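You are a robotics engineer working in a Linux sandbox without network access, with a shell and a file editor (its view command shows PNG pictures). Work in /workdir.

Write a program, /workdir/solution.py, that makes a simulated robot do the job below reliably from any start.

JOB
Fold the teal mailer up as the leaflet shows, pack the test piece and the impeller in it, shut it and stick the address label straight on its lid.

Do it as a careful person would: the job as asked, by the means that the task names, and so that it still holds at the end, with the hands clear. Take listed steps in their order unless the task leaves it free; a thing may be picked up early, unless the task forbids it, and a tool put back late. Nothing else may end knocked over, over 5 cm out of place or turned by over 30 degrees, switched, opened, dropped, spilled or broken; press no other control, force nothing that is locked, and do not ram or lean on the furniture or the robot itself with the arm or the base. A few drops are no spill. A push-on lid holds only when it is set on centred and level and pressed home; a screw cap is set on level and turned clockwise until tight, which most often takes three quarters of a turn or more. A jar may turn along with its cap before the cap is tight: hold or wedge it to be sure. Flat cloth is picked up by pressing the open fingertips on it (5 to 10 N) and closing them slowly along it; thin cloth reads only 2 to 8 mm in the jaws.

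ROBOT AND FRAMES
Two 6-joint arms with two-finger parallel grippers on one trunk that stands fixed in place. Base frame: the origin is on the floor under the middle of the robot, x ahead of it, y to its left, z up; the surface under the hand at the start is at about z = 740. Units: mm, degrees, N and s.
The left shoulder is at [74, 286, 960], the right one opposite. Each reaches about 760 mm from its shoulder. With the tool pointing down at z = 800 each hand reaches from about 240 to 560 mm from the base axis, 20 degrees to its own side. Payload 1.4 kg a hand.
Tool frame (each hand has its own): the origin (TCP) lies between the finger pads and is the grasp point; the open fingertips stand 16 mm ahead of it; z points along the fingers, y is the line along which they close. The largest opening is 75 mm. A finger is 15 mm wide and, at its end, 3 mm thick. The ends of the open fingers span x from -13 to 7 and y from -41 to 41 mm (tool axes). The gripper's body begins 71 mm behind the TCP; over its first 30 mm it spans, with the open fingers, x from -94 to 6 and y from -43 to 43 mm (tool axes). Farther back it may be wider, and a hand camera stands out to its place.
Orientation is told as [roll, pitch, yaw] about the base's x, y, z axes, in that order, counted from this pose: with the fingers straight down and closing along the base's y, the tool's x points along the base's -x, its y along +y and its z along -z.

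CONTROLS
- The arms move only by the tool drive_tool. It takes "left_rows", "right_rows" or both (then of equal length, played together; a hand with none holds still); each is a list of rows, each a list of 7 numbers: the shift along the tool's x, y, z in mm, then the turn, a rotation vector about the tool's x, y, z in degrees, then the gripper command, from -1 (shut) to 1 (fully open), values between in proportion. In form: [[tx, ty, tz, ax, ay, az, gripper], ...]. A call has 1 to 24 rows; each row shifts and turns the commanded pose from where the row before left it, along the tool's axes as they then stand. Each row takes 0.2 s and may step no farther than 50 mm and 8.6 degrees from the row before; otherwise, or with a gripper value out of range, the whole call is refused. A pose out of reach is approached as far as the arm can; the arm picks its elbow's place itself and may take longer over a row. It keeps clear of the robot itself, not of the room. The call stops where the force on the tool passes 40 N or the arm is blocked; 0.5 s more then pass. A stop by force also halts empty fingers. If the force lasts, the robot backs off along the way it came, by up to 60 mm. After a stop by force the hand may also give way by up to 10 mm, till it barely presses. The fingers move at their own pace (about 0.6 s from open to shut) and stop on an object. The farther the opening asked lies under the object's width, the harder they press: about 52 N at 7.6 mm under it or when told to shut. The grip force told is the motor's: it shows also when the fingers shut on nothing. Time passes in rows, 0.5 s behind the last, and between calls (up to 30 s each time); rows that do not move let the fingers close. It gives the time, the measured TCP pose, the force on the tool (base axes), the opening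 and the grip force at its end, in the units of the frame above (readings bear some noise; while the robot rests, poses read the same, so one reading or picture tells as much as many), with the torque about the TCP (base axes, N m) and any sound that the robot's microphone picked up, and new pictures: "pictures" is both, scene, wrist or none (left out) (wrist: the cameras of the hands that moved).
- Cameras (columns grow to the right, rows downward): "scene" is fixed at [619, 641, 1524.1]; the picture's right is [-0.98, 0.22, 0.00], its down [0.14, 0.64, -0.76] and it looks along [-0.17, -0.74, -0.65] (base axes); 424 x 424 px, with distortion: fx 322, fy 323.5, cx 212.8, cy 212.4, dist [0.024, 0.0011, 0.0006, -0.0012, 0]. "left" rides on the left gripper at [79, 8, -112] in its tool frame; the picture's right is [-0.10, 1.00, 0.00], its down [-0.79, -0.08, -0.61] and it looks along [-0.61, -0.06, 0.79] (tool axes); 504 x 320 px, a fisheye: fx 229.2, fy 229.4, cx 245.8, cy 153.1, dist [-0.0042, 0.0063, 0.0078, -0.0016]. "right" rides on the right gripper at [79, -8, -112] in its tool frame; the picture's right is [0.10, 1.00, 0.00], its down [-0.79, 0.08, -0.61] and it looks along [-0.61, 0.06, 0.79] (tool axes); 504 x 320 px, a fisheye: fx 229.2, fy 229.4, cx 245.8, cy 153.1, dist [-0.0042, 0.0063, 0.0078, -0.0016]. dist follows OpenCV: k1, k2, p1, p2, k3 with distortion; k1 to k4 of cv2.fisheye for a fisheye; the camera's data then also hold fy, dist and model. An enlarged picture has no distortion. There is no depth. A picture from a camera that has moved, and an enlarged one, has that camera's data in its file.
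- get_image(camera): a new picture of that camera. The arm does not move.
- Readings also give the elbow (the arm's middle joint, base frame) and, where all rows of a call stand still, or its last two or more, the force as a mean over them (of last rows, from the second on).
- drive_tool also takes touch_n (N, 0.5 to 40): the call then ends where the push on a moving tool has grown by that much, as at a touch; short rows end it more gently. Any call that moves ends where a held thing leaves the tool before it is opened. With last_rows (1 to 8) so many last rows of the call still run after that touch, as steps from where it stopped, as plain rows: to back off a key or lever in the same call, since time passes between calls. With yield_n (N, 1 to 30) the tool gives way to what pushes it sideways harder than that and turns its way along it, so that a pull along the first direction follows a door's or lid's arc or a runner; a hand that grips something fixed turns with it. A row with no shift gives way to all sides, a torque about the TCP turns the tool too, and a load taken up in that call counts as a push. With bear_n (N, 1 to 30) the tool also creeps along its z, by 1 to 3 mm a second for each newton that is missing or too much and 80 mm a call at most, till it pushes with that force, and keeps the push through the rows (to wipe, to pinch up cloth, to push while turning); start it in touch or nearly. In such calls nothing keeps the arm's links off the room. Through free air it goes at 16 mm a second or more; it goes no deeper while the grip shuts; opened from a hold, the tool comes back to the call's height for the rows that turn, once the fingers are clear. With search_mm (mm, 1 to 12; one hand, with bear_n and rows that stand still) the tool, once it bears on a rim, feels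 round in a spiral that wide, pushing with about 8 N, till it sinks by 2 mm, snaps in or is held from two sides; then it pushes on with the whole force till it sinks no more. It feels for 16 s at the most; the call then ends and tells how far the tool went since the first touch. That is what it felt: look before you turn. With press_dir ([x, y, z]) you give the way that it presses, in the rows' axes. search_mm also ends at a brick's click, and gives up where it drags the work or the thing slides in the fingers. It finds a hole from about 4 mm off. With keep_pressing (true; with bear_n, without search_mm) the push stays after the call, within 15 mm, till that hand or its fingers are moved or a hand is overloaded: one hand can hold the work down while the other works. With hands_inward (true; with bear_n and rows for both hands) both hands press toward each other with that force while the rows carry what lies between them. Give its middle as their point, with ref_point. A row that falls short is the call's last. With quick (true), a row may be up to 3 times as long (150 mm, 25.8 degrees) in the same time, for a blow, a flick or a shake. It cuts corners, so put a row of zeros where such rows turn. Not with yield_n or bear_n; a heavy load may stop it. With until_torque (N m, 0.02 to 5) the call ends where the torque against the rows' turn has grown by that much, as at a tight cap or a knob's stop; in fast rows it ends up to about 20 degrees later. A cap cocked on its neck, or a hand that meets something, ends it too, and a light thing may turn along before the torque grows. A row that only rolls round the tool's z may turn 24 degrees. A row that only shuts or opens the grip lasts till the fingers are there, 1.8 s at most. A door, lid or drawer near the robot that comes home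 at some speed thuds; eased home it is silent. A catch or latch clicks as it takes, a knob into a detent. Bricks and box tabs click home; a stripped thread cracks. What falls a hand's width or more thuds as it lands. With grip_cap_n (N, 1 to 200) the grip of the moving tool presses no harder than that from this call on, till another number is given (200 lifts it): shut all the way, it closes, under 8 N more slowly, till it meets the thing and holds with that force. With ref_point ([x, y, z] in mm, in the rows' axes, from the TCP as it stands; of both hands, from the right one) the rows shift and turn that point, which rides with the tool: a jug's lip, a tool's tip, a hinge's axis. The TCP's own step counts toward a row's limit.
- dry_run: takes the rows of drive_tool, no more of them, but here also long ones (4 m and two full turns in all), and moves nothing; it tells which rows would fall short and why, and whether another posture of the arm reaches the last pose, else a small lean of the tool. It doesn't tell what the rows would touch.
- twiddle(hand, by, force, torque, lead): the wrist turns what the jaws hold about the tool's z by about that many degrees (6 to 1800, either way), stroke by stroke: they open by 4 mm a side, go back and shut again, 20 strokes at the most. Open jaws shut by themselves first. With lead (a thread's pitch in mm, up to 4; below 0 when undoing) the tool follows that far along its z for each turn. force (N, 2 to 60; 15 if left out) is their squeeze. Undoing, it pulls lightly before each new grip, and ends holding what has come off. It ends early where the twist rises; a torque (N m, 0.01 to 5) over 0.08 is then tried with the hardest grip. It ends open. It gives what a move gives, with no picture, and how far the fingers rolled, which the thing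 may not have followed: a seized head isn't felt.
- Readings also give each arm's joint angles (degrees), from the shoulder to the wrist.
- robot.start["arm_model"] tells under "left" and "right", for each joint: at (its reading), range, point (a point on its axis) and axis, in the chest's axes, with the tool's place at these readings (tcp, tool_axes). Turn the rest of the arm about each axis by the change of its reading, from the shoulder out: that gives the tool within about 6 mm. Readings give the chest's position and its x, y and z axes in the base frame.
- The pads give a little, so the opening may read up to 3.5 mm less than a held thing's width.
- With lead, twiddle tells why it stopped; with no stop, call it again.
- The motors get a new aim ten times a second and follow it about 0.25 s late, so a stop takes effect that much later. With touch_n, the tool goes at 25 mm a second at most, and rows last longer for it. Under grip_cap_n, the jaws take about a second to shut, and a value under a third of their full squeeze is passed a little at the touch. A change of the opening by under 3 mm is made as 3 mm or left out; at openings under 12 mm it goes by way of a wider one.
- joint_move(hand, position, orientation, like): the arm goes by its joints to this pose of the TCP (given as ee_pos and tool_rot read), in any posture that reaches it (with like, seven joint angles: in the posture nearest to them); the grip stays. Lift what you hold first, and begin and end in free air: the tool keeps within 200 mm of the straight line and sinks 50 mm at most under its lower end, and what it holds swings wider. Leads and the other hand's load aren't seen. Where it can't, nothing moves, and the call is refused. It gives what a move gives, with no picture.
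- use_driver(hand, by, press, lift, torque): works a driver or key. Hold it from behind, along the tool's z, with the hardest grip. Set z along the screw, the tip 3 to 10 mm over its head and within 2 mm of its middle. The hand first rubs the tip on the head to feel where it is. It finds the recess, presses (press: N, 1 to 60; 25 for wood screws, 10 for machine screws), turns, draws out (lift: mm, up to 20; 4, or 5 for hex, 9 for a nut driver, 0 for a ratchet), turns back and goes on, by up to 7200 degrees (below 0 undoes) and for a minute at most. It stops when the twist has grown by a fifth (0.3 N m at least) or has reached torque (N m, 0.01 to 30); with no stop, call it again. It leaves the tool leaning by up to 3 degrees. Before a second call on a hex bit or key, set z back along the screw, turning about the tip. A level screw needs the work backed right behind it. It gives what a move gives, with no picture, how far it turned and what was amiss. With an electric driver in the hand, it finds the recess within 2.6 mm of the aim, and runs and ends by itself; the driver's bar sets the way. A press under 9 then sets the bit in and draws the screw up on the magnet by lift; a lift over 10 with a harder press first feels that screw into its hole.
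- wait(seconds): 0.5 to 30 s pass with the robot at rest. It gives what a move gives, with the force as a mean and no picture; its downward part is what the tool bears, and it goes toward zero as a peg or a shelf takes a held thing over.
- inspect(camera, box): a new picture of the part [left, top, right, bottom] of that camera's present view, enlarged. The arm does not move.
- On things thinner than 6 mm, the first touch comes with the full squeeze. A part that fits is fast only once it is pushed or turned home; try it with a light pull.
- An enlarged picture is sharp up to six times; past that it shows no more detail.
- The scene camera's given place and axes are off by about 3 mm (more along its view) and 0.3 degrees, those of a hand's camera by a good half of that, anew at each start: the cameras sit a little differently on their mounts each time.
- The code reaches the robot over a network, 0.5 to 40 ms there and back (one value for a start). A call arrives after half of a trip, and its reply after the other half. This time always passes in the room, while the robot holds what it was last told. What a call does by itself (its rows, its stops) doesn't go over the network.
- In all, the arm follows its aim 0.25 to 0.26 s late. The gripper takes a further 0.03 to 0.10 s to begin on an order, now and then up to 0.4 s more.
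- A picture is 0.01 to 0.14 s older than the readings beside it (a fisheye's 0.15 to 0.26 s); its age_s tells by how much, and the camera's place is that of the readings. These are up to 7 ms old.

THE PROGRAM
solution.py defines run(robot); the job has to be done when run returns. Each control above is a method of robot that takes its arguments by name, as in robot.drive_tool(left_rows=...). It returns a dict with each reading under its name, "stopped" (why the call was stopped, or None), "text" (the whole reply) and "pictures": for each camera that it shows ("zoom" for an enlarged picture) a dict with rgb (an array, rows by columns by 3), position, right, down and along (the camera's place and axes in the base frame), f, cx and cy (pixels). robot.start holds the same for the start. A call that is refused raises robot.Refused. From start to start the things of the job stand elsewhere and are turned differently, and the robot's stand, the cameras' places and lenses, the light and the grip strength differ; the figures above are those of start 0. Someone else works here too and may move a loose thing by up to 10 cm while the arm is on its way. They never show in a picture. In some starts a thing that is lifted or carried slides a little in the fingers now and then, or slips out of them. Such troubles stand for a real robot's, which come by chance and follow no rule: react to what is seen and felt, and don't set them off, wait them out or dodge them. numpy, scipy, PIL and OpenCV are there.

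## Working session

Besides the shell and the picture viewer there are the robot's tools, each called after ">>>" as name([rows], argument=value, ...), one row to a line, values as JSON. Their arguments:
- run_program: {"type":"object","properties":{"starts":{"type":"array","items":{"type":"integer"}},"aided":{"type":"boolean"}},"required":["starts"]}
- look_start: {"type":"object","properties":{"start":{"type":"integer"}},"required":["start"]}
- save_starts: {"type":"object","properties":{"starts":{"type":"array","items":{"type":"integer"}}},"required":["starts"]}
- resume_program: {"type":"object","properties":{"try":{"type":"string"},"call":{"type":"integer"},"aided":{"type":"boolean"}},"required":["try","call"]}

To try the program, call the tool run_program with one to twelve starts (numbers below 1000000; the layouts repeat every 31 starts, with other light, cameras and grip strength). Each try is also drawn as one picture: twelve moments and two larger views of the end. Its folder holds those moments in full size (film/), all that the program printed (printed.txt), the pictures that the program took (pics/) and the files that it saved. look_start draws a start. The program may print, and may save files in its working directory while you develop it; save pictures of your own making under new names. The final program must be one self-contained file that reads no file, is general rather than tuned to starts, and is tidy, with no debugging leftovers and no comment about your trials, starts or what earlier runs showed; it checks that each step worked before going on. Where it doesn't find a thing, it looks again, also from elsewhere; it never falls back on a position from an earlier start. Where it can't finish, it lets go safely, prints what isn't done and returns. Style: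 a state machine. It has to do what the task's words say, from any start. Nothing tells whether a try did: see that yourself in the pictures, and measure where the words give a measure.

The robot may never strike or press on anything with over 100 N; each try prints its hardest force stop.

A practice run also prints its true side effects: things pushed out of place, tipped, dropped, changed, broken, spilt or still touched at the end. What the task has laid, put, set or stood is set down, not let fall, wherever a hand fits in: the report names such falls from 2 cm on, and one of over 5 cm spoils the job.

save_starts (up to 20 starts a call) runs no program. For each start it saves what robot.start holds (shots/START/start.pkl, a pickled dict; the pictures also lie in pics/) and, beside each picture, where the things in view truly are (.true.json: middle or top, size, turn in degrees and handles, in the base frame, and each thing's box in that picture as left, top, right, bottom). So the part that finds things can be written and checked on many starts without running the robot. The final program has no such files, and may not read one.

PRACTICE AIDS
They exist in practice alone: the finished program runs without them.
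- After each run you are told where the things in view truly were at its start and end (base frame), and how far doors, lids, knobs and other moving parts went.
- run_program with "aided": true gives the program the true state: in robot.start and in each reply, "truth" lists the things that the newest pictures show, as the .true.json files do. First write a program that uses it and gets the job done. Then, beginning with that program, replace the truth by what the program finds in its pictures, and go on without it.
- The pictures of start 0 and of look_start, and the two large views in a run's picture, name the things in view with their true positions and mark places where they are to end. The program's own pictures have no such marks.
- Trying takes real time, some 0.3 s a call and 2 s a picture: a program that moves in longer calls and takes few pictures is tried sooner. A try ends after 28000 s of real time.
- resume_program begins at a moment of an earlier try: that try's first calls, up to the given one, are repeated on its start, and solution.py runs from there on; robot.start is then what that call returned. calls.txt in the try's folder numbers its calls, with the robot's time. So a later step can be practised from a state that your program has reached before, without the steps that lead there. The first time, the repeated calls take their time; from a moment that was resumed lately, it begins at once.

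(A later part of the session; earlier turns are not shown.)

```bash
cd /workdir; cat fin/j_sides.py fin/k_lid.py
```

```text
# ------------------------------------------------- the job: ears and sides

# For each ear: its end of the floor, and rows of its angle with the tool's heading, pitch and roll there.
EARS = {'back ear': (1, [(10, 76, 27, 92), (60, 54, 28, 105), (90, 38, 33, 135), (105, 38, 38, 165), (120, 44, 44, 195),
                         (135, 52, 49, 222), (165, 48, 50, 238)]),
        'front ear': (-1, [(-15, 72, 30, 95), (15, 64, 31, 95), (75, 62, 33, 105), (105, 66, 37, 158), (135, 86, 38, 167), (154, 98, 39, 168)])}


def wall_grip(m, angle, down=0, torque=0):
    """The right hand holding the front wall at that angle, leaning away from the left side."""
    (c, s), (cl, sl) = cs(angle), cs(32)
    up = np.array([0, -c, s])
    return Way(m.point(*[38, -56.5, 1.5] + 28 * up), m.axes @ frame(-sl * EX - cl * up, cl * EX - sl * up),
               force=-down * EZ, torque=-torque * m.axes[:, 0])


def astride(m, side, pitch, lean):
    """Tool axes that point inward at pitch and lean toward the lid, with the jaws across that side's crease."""
    (c, s), (cl, sl) = cs(pitch), cs(lean)
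    inward = np.array([-side * c, 0, -s])
    return m.axes @ frame(cl * inward + sl * EY, sl * inward - cl * EY)


def tilted(m, side, tilt, up=0):
    """The mailer standing on its crease at that side, with the other side lifted."""
    return m.but(roll=side * tilt, z=TABLE + 93.3 * cs(tilt)[1] + up)


def side_grip(m, side, down=0, outward=0):
    """A hand holding the ear tips or the finished wall at that side."""
    return Way(m.point(side * 90, -3, 14), astride(m, side, 90, 25), force=m.axes @ [-side * outward, 0, -down])


def side_wall(side, *angles):
    return {panel + SIGN[side]: angle for panel, angle in zip(('outer', 'top', 'inner'), angles)}


class Folding(Creasing):
    """Turns the ears in and rolls the side walls over them."""

    def survey(self, side, **sigma):
        """Measure the mailer with the camera of the free hand at that side."""
        m = self.mailer
        self.face(HAND[side], m.point(20 * side, 10, 50), m['yaw'] + 90 + 50 * side, 45, 300)
        self.measure(dict(PLACE, **sigma), HAND[side], 'scene')

    def take(self):
        """The right hand stands the front wall up and moves the mailer to its place."""
        self.aside('left')
        self.survey(1, front=8, back=6, lid=3, flap=3)
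        m, goal = self.mailer, self.folding_place()
        way = wall_grip(m, m['front'])
        self.travel('right', way.back(85, 36))
        self.go({'right': [way.back(40), way, *way.jaws(0)]})
        self.holds_card('right', 'front wall')
        self.go({'right': [*(wall_grip(m, angle, 12, 0.0065 * (angle - m['front']))
                             for angle in np.linspace(m['front'], 84, 5)[1:]),
                           wall_grip(goal, 84, 3, 0.2), wall_grip(goal, 84, 12, 0.2)]})
        self.suppose(x=goal['x'], y=goal['y'], yaw=goal['yaw'], front=84)

    def fold_ear(self, side, ear):
        """Push an ear round with the shut fingers, so far that it springs back to square."""
        m, hand, name, (end, rows) = self.mailer, HAND[side], ear + SIGN[side], EARS[ear]
        angles, *aims = zip(*rows)

        def at(angle, load=1.0, radius=43):
            R, t = m.but(**{name: angle}).frames()[name]
            aim = m.aimed(side, *(np.interp(angle, angles, values) for values in aims))
            return Way(R @ [side * (90 + radius), end * 76.5, -3.5] + t, aim,
                       force=load * crease_moment(angle, 58) * 850 / radius * R[:, 2])

        behind = at(min(m[name], 0) - 22 - 7 * end, radius=52)
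        self.travel(hand, behind.back(42, 0))
        self.go({hand: [behind, *map(at, np.linspace(0, angles[-1], 12))]}, step=14, turn=7)
        self.wait(2)
        self.go({hand: [at(angles[-1] - 6).free(), at(angles[-1]).back(105)]})
        self.suppose(**{name: 90})

    def fold_ears(self, side):
        self.survey(side, front=5, back=5, lid=3, flap=3, **{ear + SIGN[side]: 10 for ear in EARS})
        for ear in EARS:
            self.fold_ear(side, ear)

    def pull_upright(self):
        """The left hand pulls the back wall upright by its ear."""
        m = self.mailer

        def at(angle, pull=0):
            turn = rot(EX, angle - 90)
            arm = turn @ [-89, -38.5, 34.5]
            return Way(m.point(*arm + [0, 56.5, 1.5]), m.axes @ turn @ m.axes.T @ astride(m, -1, 90, 41),
                       force=pull * m.axes @ unit(np.cross(EX, arm)))

        way = at(m['back'])
        self.travel('left', way.back(65, 34))
        self.go({'left': [way.back(20), way, *way.jaws(0)], 'right': [wall_grip(m, 90, 10, 0.23)]})
        self.holds_card('left', 'back ear')
        self.go({'left': [*(at(angle, 3) for angle in np.linspace(m['back'], 93, 5)[1:]), at(93, 5)]}, step=7)
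        self.go({'left': [at(90), *at(90).jaws(26, 2), at(90).back(60)]})
        self.suppose(front=90)

    def clasp(self):
        """The left hand takes the tips of both left ears, which holds the front and the back wall up."""
        self.survey(-1, front=4, back=6, lid=3, flap=3)
        self.pull_upright()
        self.survey(-1, front=4, back=6, lid=3, flap=3)
        m = self.mailer
        way = side_grip(m, -1)
        first = way.free(m.axes @ [0, -0.73, -0.79] * (m['back'] - 91), 30)
        self.travel('left', first.back(90, 30))
        self.go({'left': [first.back(25), first]})
        self.go({'left': first.jaws(0, 6)}, grip_cap_n=7)
        self.holds_card('left', 'pair of ears')
        self.go({'left': [way.but(force=m.axes @ [0, -0.3, -0.95] * pull) for pull in (3, 6)]}, step=4)
        self.go({'left': [*self.arms['left'].way.jaws(0), side_grip(m, -1, 5)]}, grip_cap_n=200)
        way = wall_grip(m, 90)
        self.go({'right': [way, *way.jaws(30, 2), way.back(70)]})
        self.suppose(back=90)

    def raise_side(self, side):
        """The holding hand tilts the mailer, so that a finger gets under the side and can stand it up."""
        m, hand, holder = self.mailer, HAND[side], HAND[-side]

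        def at(angle, radius, pitch, tilt=0, under=3):
            (c, s), push = cs(angle), crease_moment(angle - tilt, 117) * 1000 / radius
            crease = tilted(m, -side, tilt).point(side * 93.3, 0, 1.5)
            return Way(crease + m.axes @ [side * (radius * c + under * s), 0, radius * s - under * c],
                       astride(m, side, pitch, 30), force=m.axes @ [-side * push * s, 0, push * c])

        def held(tilt, up):
            return side_grip(tilted(m, -side, tilt, up), -side)

        self.travel(hand, at(24, 175, 30, 24, 10).free(gap=0))
        self.go({holder: [side_grip(m, -side, 2), held(8, 2), held(24, 3)]})
        self.go({hand: [at(24, 150, 28, 24, 24), at(24, 98, 26, 24, 18)]}, step=25)
        self.go({hand: [at(32, 95, 26, 22), at(42, 90, 26, 13), at(52, 86, 28, 4), at(62, 85, 26), at(74, 85, 22), at(88, 88, 22)],
                 holder: [held(22, 3), held(13, 2), held(4, 1), *(side_grip(m, -side, 8, pull) for pull in (0, 1, 2))]}, step=12)
        self.suppose(**side_wall(side, 88, 5, 4))

    def roll(self, side, again):
        """One finger keeps the outer wall up while the other turns the inner wall over and down."""
        m, hand, holder = self.mailer, HAND[side], HAND[-side]

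        def at(pitch, gap, z, push, down, x=96, y=0, lean=30, upper=False):
            return Way(m.point(side * x, y, z), astride(m, side, pitch, lean), gap, m.axes @ [-side * push, 0, -down],
                       finger(astride(m, side, 22, 30), EZ if upper else -EZ, gap))

        def held(outward):
            return side_grip(m, -side, 8, outward)

        if again:
            self.travel(hand, at(24, 48, 45, 0, 0, x=190))
            self.go({hand: [at(24, 48, 30, 0, 0, x=145), at(22, 48, 36, 2, 0, x=124), at(22, 48, 44, 3, 0, x=108)]}, step=12)
        else:
            self.go({hand: [at(22, gap, 90, 2, 0, x=97, upper=True) for gap in (12, 24, 36, 48, 48)]})
        self.go({hand: [at(22, 48, 47, 4, 0), at(35, 48, 46, 4.5, 1), at(60, 48, 44, 4, 2, y=-4),
                        at(90, 48, 40, 2, 3, y=-12, lean=26), at(90, 42, 36, 1, 4, y=-12, lean=24),
                        *(at(90, gap, z, 0, 5, y=-z / 3, lean=22) for gap, z in ((37, 30), (33, 21), (29, 14), (20, 14)))],
                 holder: [held(pull) for pull in (4, 4, 4, 2, 0)]}, turn=7)
        # A hard pinch scrapes the tabs over the floor to their slots; a lighter one slides down and takes them in.
        way = Way(m.point(side * 90, -4, 14), astride(m, side, 90, 22))
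        along = way.R[:, 2]
        self.go({hand: way.jaws(11, 2) + way.jaws(0, 4)})
        self.go({hand: way.jaws(0) + [way.but(depth * along, force=push * along)
                                      for depth, push in ((2, 12), (5, 20), (8, 26), (8, 26))]}, step=4, grip_cap_n=12)
        self.go({hand: [way, *way.jaws(30), way.back(80)]}, grip_cap_n=200)
        self.suppose(**side_wall(side, 90, 80, 100))

    def seat(self, side):
        """Press on the wall's top till its tabs click into the floor."""
        m, hand = self.mailer, HAND[side]
        way = Way(m.point(side * 88, 0, 66), m.aimed(side, 20, 75, 270))
        self.travel(hand, way.free(40 * EZ, 0))
        self.go({hand: [way.free(5 * EZ)]})
        for push in (8, 14, 20, 26):
            self.go({hand: [way.but(force=push * unit(way.R[:, 2] - 0.5 * EZ))]})
            if 'click' in self.heard or self.arms[hand].tip()[2] < way.tip[2] - 8:
                break
        self.go({hand: [way, way.free(45 * EZ)]})

    def close_side(self, side):
        self.heard = ''
        self.survey(side, front=3, back=4, lid=3, flap=3)
        self.raise_side(side)
        self.measure(dict(x=4, y=4, yaw=2, back=3, **{'outer' + SIGN[side]: 4}), HAND[side], 'scene')
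        if self.rather(side_wall(side, 10, 0, 0), side_wall(side, 15, 60, 10)):
            raise Snag('the side has not come up')
        for attempt in range(4):
            self.roll(side, attempt > 0)
            if 'click' not in self.heard:
                self.survey(side, back=3, lid=3)
                if not self.rather(side_wall(side, 50, 55, 62)):
                    self.seat(side)
            if 'click' in self.heard:
                return self.suppose(**side_wall(side, 90, 90, 90))
            self.suppose(**side_wall(side, 50, 55, 62))
        raise Snag(f'the {HAND[side]} wall does not click home')

    def hand_over(self):
        """The right hand takes the finished wall, and the left one lets go."""
        way = side_grip(self.mailer, 1)
        self.travel('right', way.back(90, 30))
        self.go({'right': [way.back(25), way, *way.jaws(0, 2), side_grip(self.mailer, 1, 6)]})
        if not 4 < self.arms['right'].opening < 16:
            raise Snag('the right wall is not in the jaws')
        self.release('left')

    def release(self, hand):
        way = self.arms[hand].way.free()
        self.go({hand: [way, *way.jaws(30, 2), way.back(85)]})


# ------------------------------------------ the job: packing and shutting

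LID_TOP = 66


def contents(view, m):
    """The parts that are seen in the open mailer, each with its place along the mailer's x."""
    xs, ys = np.arange(-84, 85, 3.0), np.arange(-54, 55, 3.0)
    pixels = view.pixels(np.array([[m.point(x, y, 16) for y in ys] for x in xs]))
    red, blue = (view.sample(view.rgb[..., c], pixels) + 5 for c in (0, 2))
    other, warm = view.sample(view.evidence('teal'), pixels) < -0.5, red > 1.3 * blue
    found = {}
    for name, mark in zip(PARTS, (other & ~warm, other & warm)):
        share = cv2.filter2D(mark.astype('f4'), -1, ring(0, 27, 3), borderType=cv2.BORDER_CONSTANT)
        if share.max() > 0.4:
            found[name] = xs[np.argmax(share.max(1))]
    return found


def lid_edge(m, side, x, inward=0, gap=None, force=NOUGHT, outer=0):
    """A hand with its jaws across that side of the lid; outer is the distance to the fingertip that is meant."""
    (R, t), (c, s) = m.frames()['lid'], cs(np.interp(x, (62, 95), (20 - 12 * side, 33)))
    axes = frame([-side * c, -s, 0], [side * s, -c, 0])
    return Way(R @ [side * x, 176, 1.5 + inward] + t, R @ axes, gap, R @ force,
               (1, np.sign(axes[2, 1]) * outer, 16))


def over_corner(m, lid, lean=15):
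    """Tool axes for the left hand astride the corner between lid and flap."""
    return m.aimed(-1, 0, 123 - lid, -90) @ rot(EY, -lean)


def corner_grip(m, lid, gap=None, force=NOUGHT):
    R, t = m.but(lid=lid).frames()['lid']
    return Way(R @ [0, 229, 1.5] + t + 31 * over_corner(m, lid, 0)[:, 2], over_corner(m, lid), gap, m.axes @ force)


class Packing(Folding):
    """Puts the parts in, turns the wings and the flap in, and shuts the lid."""

    def bring_near(self):
        """The right hand moves the folded mailer to where it is packed."""
        goal = self.packing_place()
        self.aside('left')
        self.go({'right': [side_grip(self.mailer, 1, 1), side_grip(goal, 1, 1)]}, step=15)
        self.suppose(x=goal['x'], y=goal['y'], yaw=goal['yaw'])
        self.release('right')

    def look_in(self):
        m = self.mailer
        self.face('left', m.point(0, 0, 30), m['yaw'] + 80, 72, 300)
        self.measure(dict(PLACE, lid=4, flap=4), 'left', 'scene')
        return contents(self.views[0], self.mailer)

    def pack(self, name):
        self.aside('right')
        inside = self.look_in()
        if name in inside:
            return
        if not self.grips(name, [62], [180]):
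            self.park(name)
        grips = self.grips(name, [62], [180])
        if not grips:
            raise Snag(f'the {name} is out of reach')
        self.pick(name, grips[0])
        m, x = self.mailer, 28
        for other in inside.values():
            x = np.clip(other - np.copysign(61, other), -45, 45)
        way = Way(m.point(x, -6, 8), m.aimed(-1, 0, 62, 180))
        above = [way.free(m.axes @ shift) for shift in ((0, -34, 92), (0, -6, 62))]
        self.put(name, above, way, 60, above[::-1])
        if name not in self.look_in():
            raise Snag(f'the {name} is not in the mailer')

    def fold_wing(self, side):
        """While the other hand holds the lid, one finger turns the wing in; then the jaws press it flat."""
        m, hand, holder = self.mailer, HAND[side], HAND[-side]
        hold = self.arms[holder].way.free()

        def at(angle, gap=58, radius=42):
            (c, s), push = cs(angle), crease_moment(angle, 101) * 850 / radius
            return lid_edge(m, side, 82.2 + radius * c + 4 * s, radius * s - 4 * c, gap,
                            (-side * push * s, 0, push * max(c, 0)), gap / 2 + 1.5)

        start = lid_edge(m, side, 157, -20, 58, outer=30.5)
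        if self.arms[hand].opening < 10 and norm(self.arms[hand].tip() - lid_edge(m, side, 60).tip) < 20:
            self.go({hand: [*self.arms[hand].way.jaws(24, 2), lid_edge(m, side, 95), lid_edge(m, side, 155),
                            lid_edge(m, side, 155, -20, outer=13.5), start]})
        else:
            self.travel(hand, start)
        path = [at(angle) for angle in (-22, 0, 22, 45, 68, 90, 105)]
        self.go({hand: path, holder: [hold.but(force=-way.force) for way in path]}, step=14)
        self.go({hand: [at(120, 48), at(135, 40), lid_edge(m, side, 57, 10, 28), lid_edge(m, side, 59, 5, 16),
                        *lid_edge(m, side, 60, 1.5).jaws(0, 4)], holder: [hold]}, step=14)
        if not 3.5 < self.arms[hand].opening < 12:
            raise Snag(f'the {hand} wing is not in the jaws')
        self.suppose(**{'wing' + SIGN[side]: 175})

    def fold_wings(self):
        self.survey(-1, lid=4, flap=4, **{'wing' + sign: 5 for sign in SIGN.values()})
        m = self.mailer
        self.travel('right', lid_edge(m, 1, 160, gap=44))
        self.go({'right': [lid_edge(m, 1, 95), lid_edge(m, 1, 60), *lid_edge(m, 1, 60).jaws(0)]})
        self.holds_card('right', 'lid')
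        self.fold_wing(-1)
        self.fold_wing(1)
        self.go({'left': [*self.arms['left'].way.jaws(24, 2), lid_edge(m, -1, 90, 2), lid_edge(m, -1, 140, 15)]})
        self.suppose(**{'wing-': 100})

    def fold_flap(self):
        """With the lid half down, one finger turns the flap in and the jaws take the corner."""
        m, right = self.mailer, self.arms['right']
        self.go({'right': [lid_edge(m.but(lid=lid), 1, 60, 1.5) for lid in np.linspace(m['lid'], 42, 4)[1:]]})
        self.suppose(lid=42)
        self.survey(-1, lid=4, flap=4)
        m, hold = self.mailer, right.way

        def at(angle):
            (R, t), axes = m.but(flap=angle).frames()['flap'], over_corner(m, m['lid'])
            push = 0, np.interp(angle, (30, 60), (0.8, 0)), np.interp(angle, (0, 15, 95), (0, 3.6, 5))
            return Way(R @ [0, 273, -2] + t, axes, 68, R @ push, finger(axes, -m.axes[:, 1], 71))

        path = [at(angle) for angle in np.linspace(m['flap'], 95, 8)]
        self.travel('left', path[0].free(45 * EZ, 68))
        self.go({'left': [path[0].free(10 * EZ)]})
        self.go({'left': path, 'right': [hold.but(force=-way.force * [1, 1, 0]) for way in path]}, step=12)
        if norm(self.arms['left'].tip() - path[-1].tip) > 18:
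            raise Snag('the flap does not turn in')
        self.go({'left': [corner_grip(m, m['lid'], 54, (0, 2, -2))], 'right': [right.way.but(force=0.3 * right.way.force)]})
        self.go({'left': corner_grip(m, m['lid'], force=-EZ).jaws(30, 6)}, grip_cap_n=15)
        if not 33 < self.arms['left'].opening < 50:
            raise Snag('the corner of the lid is not in the jaws')
        self.go({'right': [hold, *hold.jaws(22, 2), lid_edge(m, 1, 95, 2), lid_edge(m, 1, 135, 5)]})
        self.suppose(flap=100, **{'wing+': 100})

    def shut(self):
        """Lead the flap in behind the front wall, and press the lid down."""
        m = self.mailer

        def at(lid, gap, push=3):
            (R, t), axes = m.but(lid=lid).frames()['lid'], over_corner(m, 64)
            return Way(R @ [0, 192, 0] + t, axes, gap, push * R[:, 2], finger(axes, m.axes[:, 1], gap))

        self.go({'left': [corner_grip(m, lid, force=-2 * EZ) for lid in (50, 57, 64)]})
        self.go({'left': [at(65, 44), at(66, 52), at(68, 60), at(70, 66)]}, grip_cap_n=200)
        self.go({'left': [at(78, 66, 4), at(86, 66, 5), at(90, 66, 6), at(90, 66, 10)]})
        down = self.arms['left'].tip()[2] < TABLE + LID_TOP + 3
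        self.go({'left': [at(90, 66, 0), at(90, 66, 0).free(60 * EZ)]})
        self.suppose(lid=90, flap=90, **{'wing' + sign: 90 for sign in SIGN.values()})
        self.survey(-1)
        if not down or self.rather(dict(lid=54, flap=16), dict(lid=70, flap=100)):
            raise Snag('the lid has not gone home')
```

```bash
cd /workdir; cat fin/l_label.py fin/y_run.py dev_tail.py mk.py
```

```text
# ------------------------------------------------------ the job: the label

LABEL_SPOT = (25, 2)        # the middle of the label on the lid, as the leaflet shows it


def label_hold(slant, flip):
    """Tool axes, given in the label's axes, for a grip on its barcode end."""
    along = rot(EZ, slant) @ EY
    return frame(along, np.cross(flip * EZ, along))


def peeling(label, hold, bend):
    """Way points that hook a finger under the overhang, and those that shut the jaws and peel the label off."""
    R, wide = label.axes @ rot(EX, -bend) @ hold, min(29 / cs(bend)[0], 75)
    low = min(13, wide * cs(bend)[0] - 10)

    def at(y, z, gap):
        return Way(label.point(0, y, z), R, gap, at=finger(R, -EZ, gap))

    y, z = -19.5 - 9 * cs(bend)[0], 9 * cs(bend)[1]
    return ([at(-52, 60, wide), at(-53, 0, wide), at(-42, -low, wide)],
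            [at(-35, 2 - low, wide), at(-32, -4, wide), at(-29, 3, wide),
             *(at(y, z, gap) for gap in [*np.linspace(wide, 13, 7), 0, 0, 0])],
            [at(-19, 18, 0), at(-12, 32, 0), at(0, 55, 0), at(3, 75, 0), at(3, 95, 0)])


def laying(place, hold, y, z, gap=None):
    """The right hand with the label, far end down, over the place where it is to lie."""
    return Way(place.point(0, y, z), place.axes @ rot(EX, -32) @ hold, gap)


class Job(Packing):
    """Turns the shut mailer to the right hand and puts the label on."""

    hold = None

    def label_place(self):
        return Label(**dict(zip('xyz', self.mailer.point(*LABEL_SPOT, LID_TOP))), yaw=self.mailer['yaw'])

    def turn(self):
        """Take the mailer between the fingertips of both hands and slide it round."""
        goal = Mailer(x=460, y=self.packing_place()['y'], yaw=-50)

        def at(side, share, out=0, up=0, squeeze=0):
            m = self.mailer.but(**{key: (1 - share) * self.mailer[key] + share * goal[key] for key in PLACE})
            return Way(m.point(side * (97 + out), 0, 42 + up), m.aimed(side, 55 - 0.8 * side * (90 + m['yaw']), 50, 180),
                       0, m.axes @ EX * -side * squeeze)

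        for _ in range(4):
            if norm(self.mailer.origin - goal.origin) < 25 and abs(self.mailer['yaw'] - goal['yaw']) < 8:
                return
            for side in (-1, 1):
                self.travel(HAND[side], at(side, 0, 30, 70))
            self.go({hand: [at(side, 0, 15), at(side, 0), *(at(side, share, squeeze=6) for share in np.linspace(0, 1, 5)),
                            at(side, 1), at(side, 1, 15), at(side, 1, 30, 70)] for side, hand in HAND.items()}, step=14)
            self.suppose(**{key: goal[key] for key in PLACE})
            self.survey(-1)
        raise Snag('the mailer cannot be turned')

    def peel(self):
        """Take the label by its overhang, in the grip that suits both the feeder and the lid."""
        arm, place = self.arms['right'], self.label_place()
        self.aside('left')
        self.find_feeder(self.things['label'].origin)
        label = self.things['label']

        def merit(grip):
            slant, flip, bend = grip
            hold = label_hold(slant, flip)
            hook, _, lift = peeling(label, hold, bend)
            room = min(min(arm.ease(way), self.clearance('right', way, ('feeder', 'label', 'mailer')))
                       for way in (*hook, *lift[::4], laying(place, hold, -13, 65), laying(place, hold, -60, 14)))
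            return min(room, 14) - abs(slant) / 15 - abs(bend - 53) / 5

        slant, flip, bend = grip = max(itertools.product(range(-45, 46, 15), (1, -1), (45, 55, 65, 72)), key=merit)
        if merit(grip) < -5:
            raise Snag('the label is out of reach')
        self.hold = label_hold(slant, flip)
        hook, close, lift = peeling(label, self.hold, bend)
        self.travel('right', hook[0])
        self.go({'right': hook[1:]}, step=12)
        self.go({'right': close}, step=4)
        self.go({'right': lift}, step=8)
        arm.load = np.array([[*[1, 0, 16] + np.array([x, y, 0]) @ self.hold, 12] for x in (-20, 20) for y in (10, 35, 62)])

    def aim_label(self):
        """Hold the label over the lid; gives the place to lay it at, allowing for how it sits in the jaws."""
        aim = place = self.label_place()
        self.travel('right', laying(aim, self.hold, -13, 100))
        self.face('left', place.point(0, 10, 20), place['yaw'] - 10, 65, 240)
        for _ in range(3):
            self.go({'right': [laying(aim, self.hold, -13, 62)]})
            self.measure(dict(x=4, y=4, yaw=2), 'left', 'scene')
            place = self.label_place()
            label = aim.but(pitch=-37, **dict(zip('xyz', self.arms['right'].tip() + aim.axes @ rot(EX, -37) @ EY * 27.5)))
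            label = label.but(yaw=place['yaw'])
            label, _, seen = fit(label, self.views, dict(x=5, y=5, z=4, yaw=6, pitch=4))
            if seen < 0.4:
                raise Snag('the label is not in the jaws')
            turn = wrap(place['yaw'] - label['yaw'])
            shift = (place.point(0, 45, 0) - label.point(0, 45, 0)) * [1, 1, 0]
            x, y, _ = aim.point(0, 45, 0) + shift - rot(EZ, aim['yaw'] + turn) @ EY * 45
            aim = aim.but(x=x, y=y, yaw=aim['yaw'] + turn)
            if abs(turn) < 1.5 and norm(shift) < 3:
                break
        return aim

    def dab(self, x, y, pitch=70):
        """Way points that press on the label at that point of it."""
        way = Way(self.label_place().point(x, y, -2), self.mailer.aimed(-1, 95, pitch, 180), 0)
        return [way.free(12 * EZ), way, *[way.but(force=8 * unit(way.R[:, 2] - 2 * EZ))] * 2, way, way.free(12 * EZ)]

    def stick(self):
        """Lay the label down, far end first, and let go of it while the left hand presses on that end."""
        aim, press = self.aim_label(), self.dab(0, 30, 48)

        def at(y, z, gap=None):
            return laying(aim, self.hold, y, z, gap)

        self.travel('left', press[0].free(45 * EZ))
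        self.arms['right'].load = np.zeros((0, 4))
        self.go({'right': [at(-13, 50), at(-14, 44), at(-20, 32), at(-26, 20), at(-28.5, 10), at(-29, 6)]}, step=4)
        self.go({'left': press[:4]}, step=15)
        self.go({'right': [*at(-29, 12).jaws(12, 2), at(-39, 12), at(-54, 14)]}, step=4)
        self.go({'right': [at(-75, 40)]})
        self.go({'left': [*press[4:], press[-1].free(30 * EZ)]})

    def smooth(self):
        """Press the label on all over, and see that it lies straight."""
        self.aside('right')
        path = [way for y in (38, 19, 0, -19, -38) for x in (-17, 17) for way in self.dab(x, y)]
        self.travel('left', path[0].free(30 * EZ))
        self.go({'left': [*path, path[-1].free(30 * EZ)]})
        self.face('left', self.label_place().origin, self.mailer['yaw'], 80, 260)
        self.measure(PLACE, 'left', 'scene')
        place = self.label_place()
        label, _, seen = fit(place.but(z=place['z'] - 1), self.views, dict(x=8, y=8, yaw=5))
        if seen < 0.5 or abs(wrap(label['yaw'] - place['yaw'])) > 5 or norm(label.origin - place.origin) > 15:
            raise Snag('the label does not lie straight on the lid')

    def finish(self):
        for hand in SIDE:
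            self.aside(hand)


# The states in their order, each with the one to go on from after a snag.
STATES = {
    ('calibrate',): ('calibrate',),
    ('find_things',): ('find_things',),
    ('park', 'test piece'): ('park', 'test piece'),
    ('park', 'impeller'): ('park', 'impeller'),
    ('lay_out',): ('lay_out',),
    ('crease_back',): None,
    ('bring_round',): None,
    ('take',): None,
    ('fold_ears', -1): None,
    ('clasp',): None,
    ('fold_ears', 1): None,
    ('close_side', 1): None,
    ('hand_over',): None,
    ('close_side', -1): None,
    ('bring_near',): None,
    ('pack', 'test piece'): ('pack', 'test piece'),
    ('pack', 'impeller'): ('pack', 'impeller'),
    ('fold_wings',): None,
    ('fold_flap',): None,
    ('shut',): None,
    ('turn',): ('turn',),
    ('peel',): None,
    ('stick',): None,
    ('smooth',): None,
    ('finish',): None,
}


def machine(job, state):
    following, snags = dict(zip(STATES, list(STATES)[1:])), dict.fromkeys(STATES, 0)
    while state:
        try:
            getattr(job, state[0])(*state[1:])
            state = following.get(state)
        except Snag as snag:
            print(f'{state[0]}: {snag}')
            job.let_go()
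            snags[state] += 1
            state = STATES[state] if snags[state] < 4 else None


def run(robot):
    machine(Job(robot), ('calibrate',))


# ================= development harness =================
import pickle,base64,traceback,time,zlib,sys
np.set_printoptions(precision=1,suppress=True,linewidth=220)
TRUE={'front':'front wall','back':'back wall','lid':'lid','flap':'tuck flap'}
for _n,_s in (('+','right '),('-','left ')):
    TRUE.update({k+_n:_s+v for k,v in {'front ear':'front ear','back ear':'back ear','outer':'outer wall','top':'wall top','inner':'inner wall','wing':'lid wing'}.items()})
JOINTS=[]; TRUTH={}; FRESH=set(); SHOTS=[]; MARKS={}; LOG=[]; D=dict(calls=0,t=0,state='')
def log(*a): LOG.append(f"[{D['calls']} {D['t']:.0f}s] "+' '.join(str(x) for x in a))
_print=print
def print(*a): log('PRINT',*a); _print(*a)
def _note(r):
    for t in r.get('truth') or []: k=t['name'].replace('teal mailer ',''); TRUTH[k]=t; FRESH.add(k)
_call=Rig.call
def call(self,name,**k):
    D['calls']+=1
    if name=='drive_tool': FRESH.clear()
    r=_call(self,name,**k); _note(r); D['t']=r.get('time_s',D['t'])
    if r.get('heard'): log('heard',r['heard'])
    if r.get('stopped'): log('STOP',r['stopped'])
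    return r
Rig.call=call
_view=Rig.view
def view(self,camera,*a,**k):
    v=_view(self,camera,*a,**k); v.n=len(SHOTS)
    SHOTS.append(dict(pic={**v.picture,'rgb':cv2.imencode('.png',v.picture['rgb'])[1]},eye=v.eye,axes=v.axes,hidden=cv2.imencode('.png',v.hidden)[1],name=camera,state=D['state'],call=D['calls'],truth={k:TRUTH[k] for k in FRESH},
        q={h:a.angles() for h,a in self.arms.items()},pose={h:a.pose() for h,a in self.arms.items()},gap={h:a.opening for h,a in self.arms.items()},mailer=self.things['mailer'].state if 'mailer' in self.things else None))
    return v
Rig.view=view
def truth_line(m):
    t=TRUTH.get('teal mailer'); out=''
    if t and 'teal mailer' in FRESH: out=f"box {t['centre'][0]:.0f},{t['centre'][1]:.0f},{t['yaw']:.0f} tilt {t['tilt']} err {m['x']-t['centre'][0]:.1f},{m['y']-t['centre'][1]:.1f},{wrap(m['yaw']-t['yaw']):.1f} "
    return out+' '.join(f"{k.replace(' ear','E').replace('ront','').replace('ack','')}={m[k]:.0f}"+(f"/{TRUTH[v]['now']:.0f}" if v in FRESH else '') for k,v in TRUE.items() if abs(m[k])>2.5 or (v in FRESH and abs(TRUTH[v]['now'])>2.5))
def show(job,hand,tag=''):
    a=job.arms[hand]; m=job.mailer; M=m.axes; p=a.tip()
    log('   ',tag,hand[0],'tip',(p-m.origin)@M,'err',(p-a.way.tip)@M,'push',a.push()@M,'gap',a.opening)
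_fit=fit
def fit(sheet,views,sigma,search=True):
    out=_fit(sheet,views,sigma,search)
    if D['state']!='calibrate' and isinstance(sheet,Mailer):
        log('   fit',[getattr(v,'n',0) for v in views],f'seen {out[2]:.2f}',truth_line(out[0])); SHOTS[-1]['fit']=out[0].state
        for v in views: SHOTS[v.n]['fit']=out[0].state
    if isinstance(sheet,Label) and D['state'] in('stick','smooth'):
        L=out[0]; t=TRUTH.get('address label'); x=TRUTH['teal mailer']
        log('   label fit',f'seen {out[2]:.2f}',L.origin,f"yaw {L['yaw']:.1f} pitch {L['pitch']:.0f}",t and f"true {t['centre']} {t['yaw']} {t['tilt']} {t['foot_top_z']} in box {rot(EZ,-x['yaw'])@(np.array(t['centre'])-x['centre'])} {wrap(t['yaw']-x['yaw'])}")
        for v in views: SHOTS[v.n]['label']=L.state
    return out
_play=Rig.play
def play(self,steps,**k):
    try:
        _play(self,steps,**k)
        for h in steps: a=self.arms[h]; JOINTS.append((D['state'],D['calls'],h,a.angles_wanted,a.angles()-a.angles_wanted,a.slip,steps[h][-1][1],a.tip()-a.way.tip,traceback.extract_stack()[-2].name))
    except Snag: log('   stopped at',{h:a.angles() for h,a in self.arms.items()}); raise
Rig.play=play
_go=Rig.go
def go(self,paths,*a,**k):
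    f=traceback.extract_stack()[-2]
    if f.name in SLOW or f'{f.name}:{f.lineno}' in SLOW:
        for i in range(max(map(len,paths.values()))):
            _go(self,{h:[p[min(i,len(p)-1)]] for h,p in paths.items()},*a,**k)
            for h in paths: show(self,h,f'{f.name}:{f.lineno}.{i}')
            for c in CAMS: self.view(c,self.mailer.point(0,20,40),200)
            log('      shot',len(SHOTS)-1,truth_line(self.mailer))
        return
    try: _go(self,paths,*a,**k)
    finally:
        f=traceback.extract_stack()[-2]
        for h in paths: show(self,h,f'{f.name}:{f.lineno}')
Rig.go=go
_pe=peeling
def peeling(label,hold,bend):
    if traceback.extract_stack()[-2].name=='peel': log('   grip',hold[:,1:].T,bend)
    return _pe(label,hold,bend)
_ro=Job.rather
def rather(self,*states):
    cost=overlap(self.mailer,self.views); log('   rather',[round(cost(self.mailer.but(**s))-cost(self.mailer)) for s in states]); return _ro(self,*states)
Job.rather=rather
_seek=Job.seek
def seek(self,name,*a):
    f=_seek(self,name,*a); t=TRUTH.get(name.replace('label','address label'))
    if t: log('   seek',name,f.origin,'err',f.origin[:2]-t['centre'][:2],'yaw',round(f['yaw'] if name=='label' else f.yaw),t['yaw'])
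    return f
Job.seek=seek
def _wrap(name):
    f=getattr(Job,name)
    def g(self,*a,**k):
        if D['state']: return f(self,*a,**k)
        D['state']=name; key=name+''.join(str(x) for x in a).replace(' ',''); MARKS.setdefault(key,pickle.dumps((D['calls'],a,{k:v for k,v in self.__dict__.items() if k not in('robot','views')}))); log('==',key); t=time.process_time()
        if key==STOP: raise KeyboardInterrupt
        try: return f(self,*a,**k)
        finally:
            D['state']=''
            if 'mailer' in self.things: log('   end',f'cpu {time.process_time()-t:.0f}',truth_line(self.mailer))
    setattr(Job,name,g)
for _n in {s[0] if isinstance(s,tuple) else s for s in STATES}: _wrap(_n)
import types
_m=types.ModuleType('devsol'); sys.modules['devsol']=_m
for _c in [c for c in list(globals().values()) if isinstance(c,type) and c.__module__==Rig.__module__]: _c.__module__='devsol'; setattr(_m,_c.__name__,_c)
_run=run
def run(robot):
    _note(robot.start)
    try:
        if RESUME:
            key,blobs=RESUME; D['t']=robot.start['time_s']
            here=np.r_[robot.start['left_ee_pos'],robot.start['right_ee_pos']]
            calls,a,d=min((pickle.loads(zlib.decompress(base64.b64decode(b))) for b in blobs),key=lambda x:norm(np.r_[x[2]['arms']['left'].reading[0],x[2]['arms']['right'].reading[0]]-here))
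            job=Job.__new__(Job); job.__dict__.update(d); job.robot=robot; D['calls']=calls; 
            machine(job,[s for s in STATES if ''.join(map(str,s)).replace(' ','')==key][0])
        else: _run(robot)
    except KeyboardInterrupt: pass
    except Exception: print(" | ".join(l.strip() for l in traceback.format_exc().split("\n") if "^^" not in l)[-420:])
    open('log.txt','w').write('\n'.join(LOG)+'\n'); pickle.dump(JOINTS,open('joints.pkl','wb')); pickle.dump(MARKS,open('marks.pkl','wb')); pickle.dump(SHOTS,open('shots.pkl','wb'))
"""mk.py [final | stop=STATE] [RUN[,RUN]:STATE]"""
import sys,glob,pickle,base64,zlib
src=''.join(open(f).read() for f in sorted(glob.glob('/workdir/fin/[a-y]_*.py')))
stop=None; res=None; slow=[]; cams=['scene']
def build(stop,res): return src+f'\nSTOP={stop!r}\nRESUME={res!r}\nSLOW={slow!r}\nCAMS={cams!r}\n'+open('/workdir/dev_tail.py').read()
if 'final' in sys.argv: out=src
else:
    exec(compile(build(None,None),'solution.py','exec'),{'__name__':'sol'})
    for a in sys.argv[1:]:
        if a.startswith('stop='): stop=a[5:]
        elif a.startswith('slow='): slow=a[5:].split(',')
        elif a.startswith('cams='): cams=a[5:].split(',')
        else:
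            runs,key=a.split(':'); res=(key,[])
            for run in runs.split(','):
                d=sorted(glob.glob(f'/workdir/runs/{run}*'))[0]; blob=pickle.load(open(d+'/marks.pkl','rb'))[key]
                res[1].append(base64.b64encode(zlib.compress(blob)).decode()); print('resume',d.split('/')[-1],'call',pickle.loads(blob)[0])
    out=build(stop,res)
compile(out,'solution.py','exec'); open('/workdir/solution.py','w').write(out); print(len(out.split('\n')),'lines')
```

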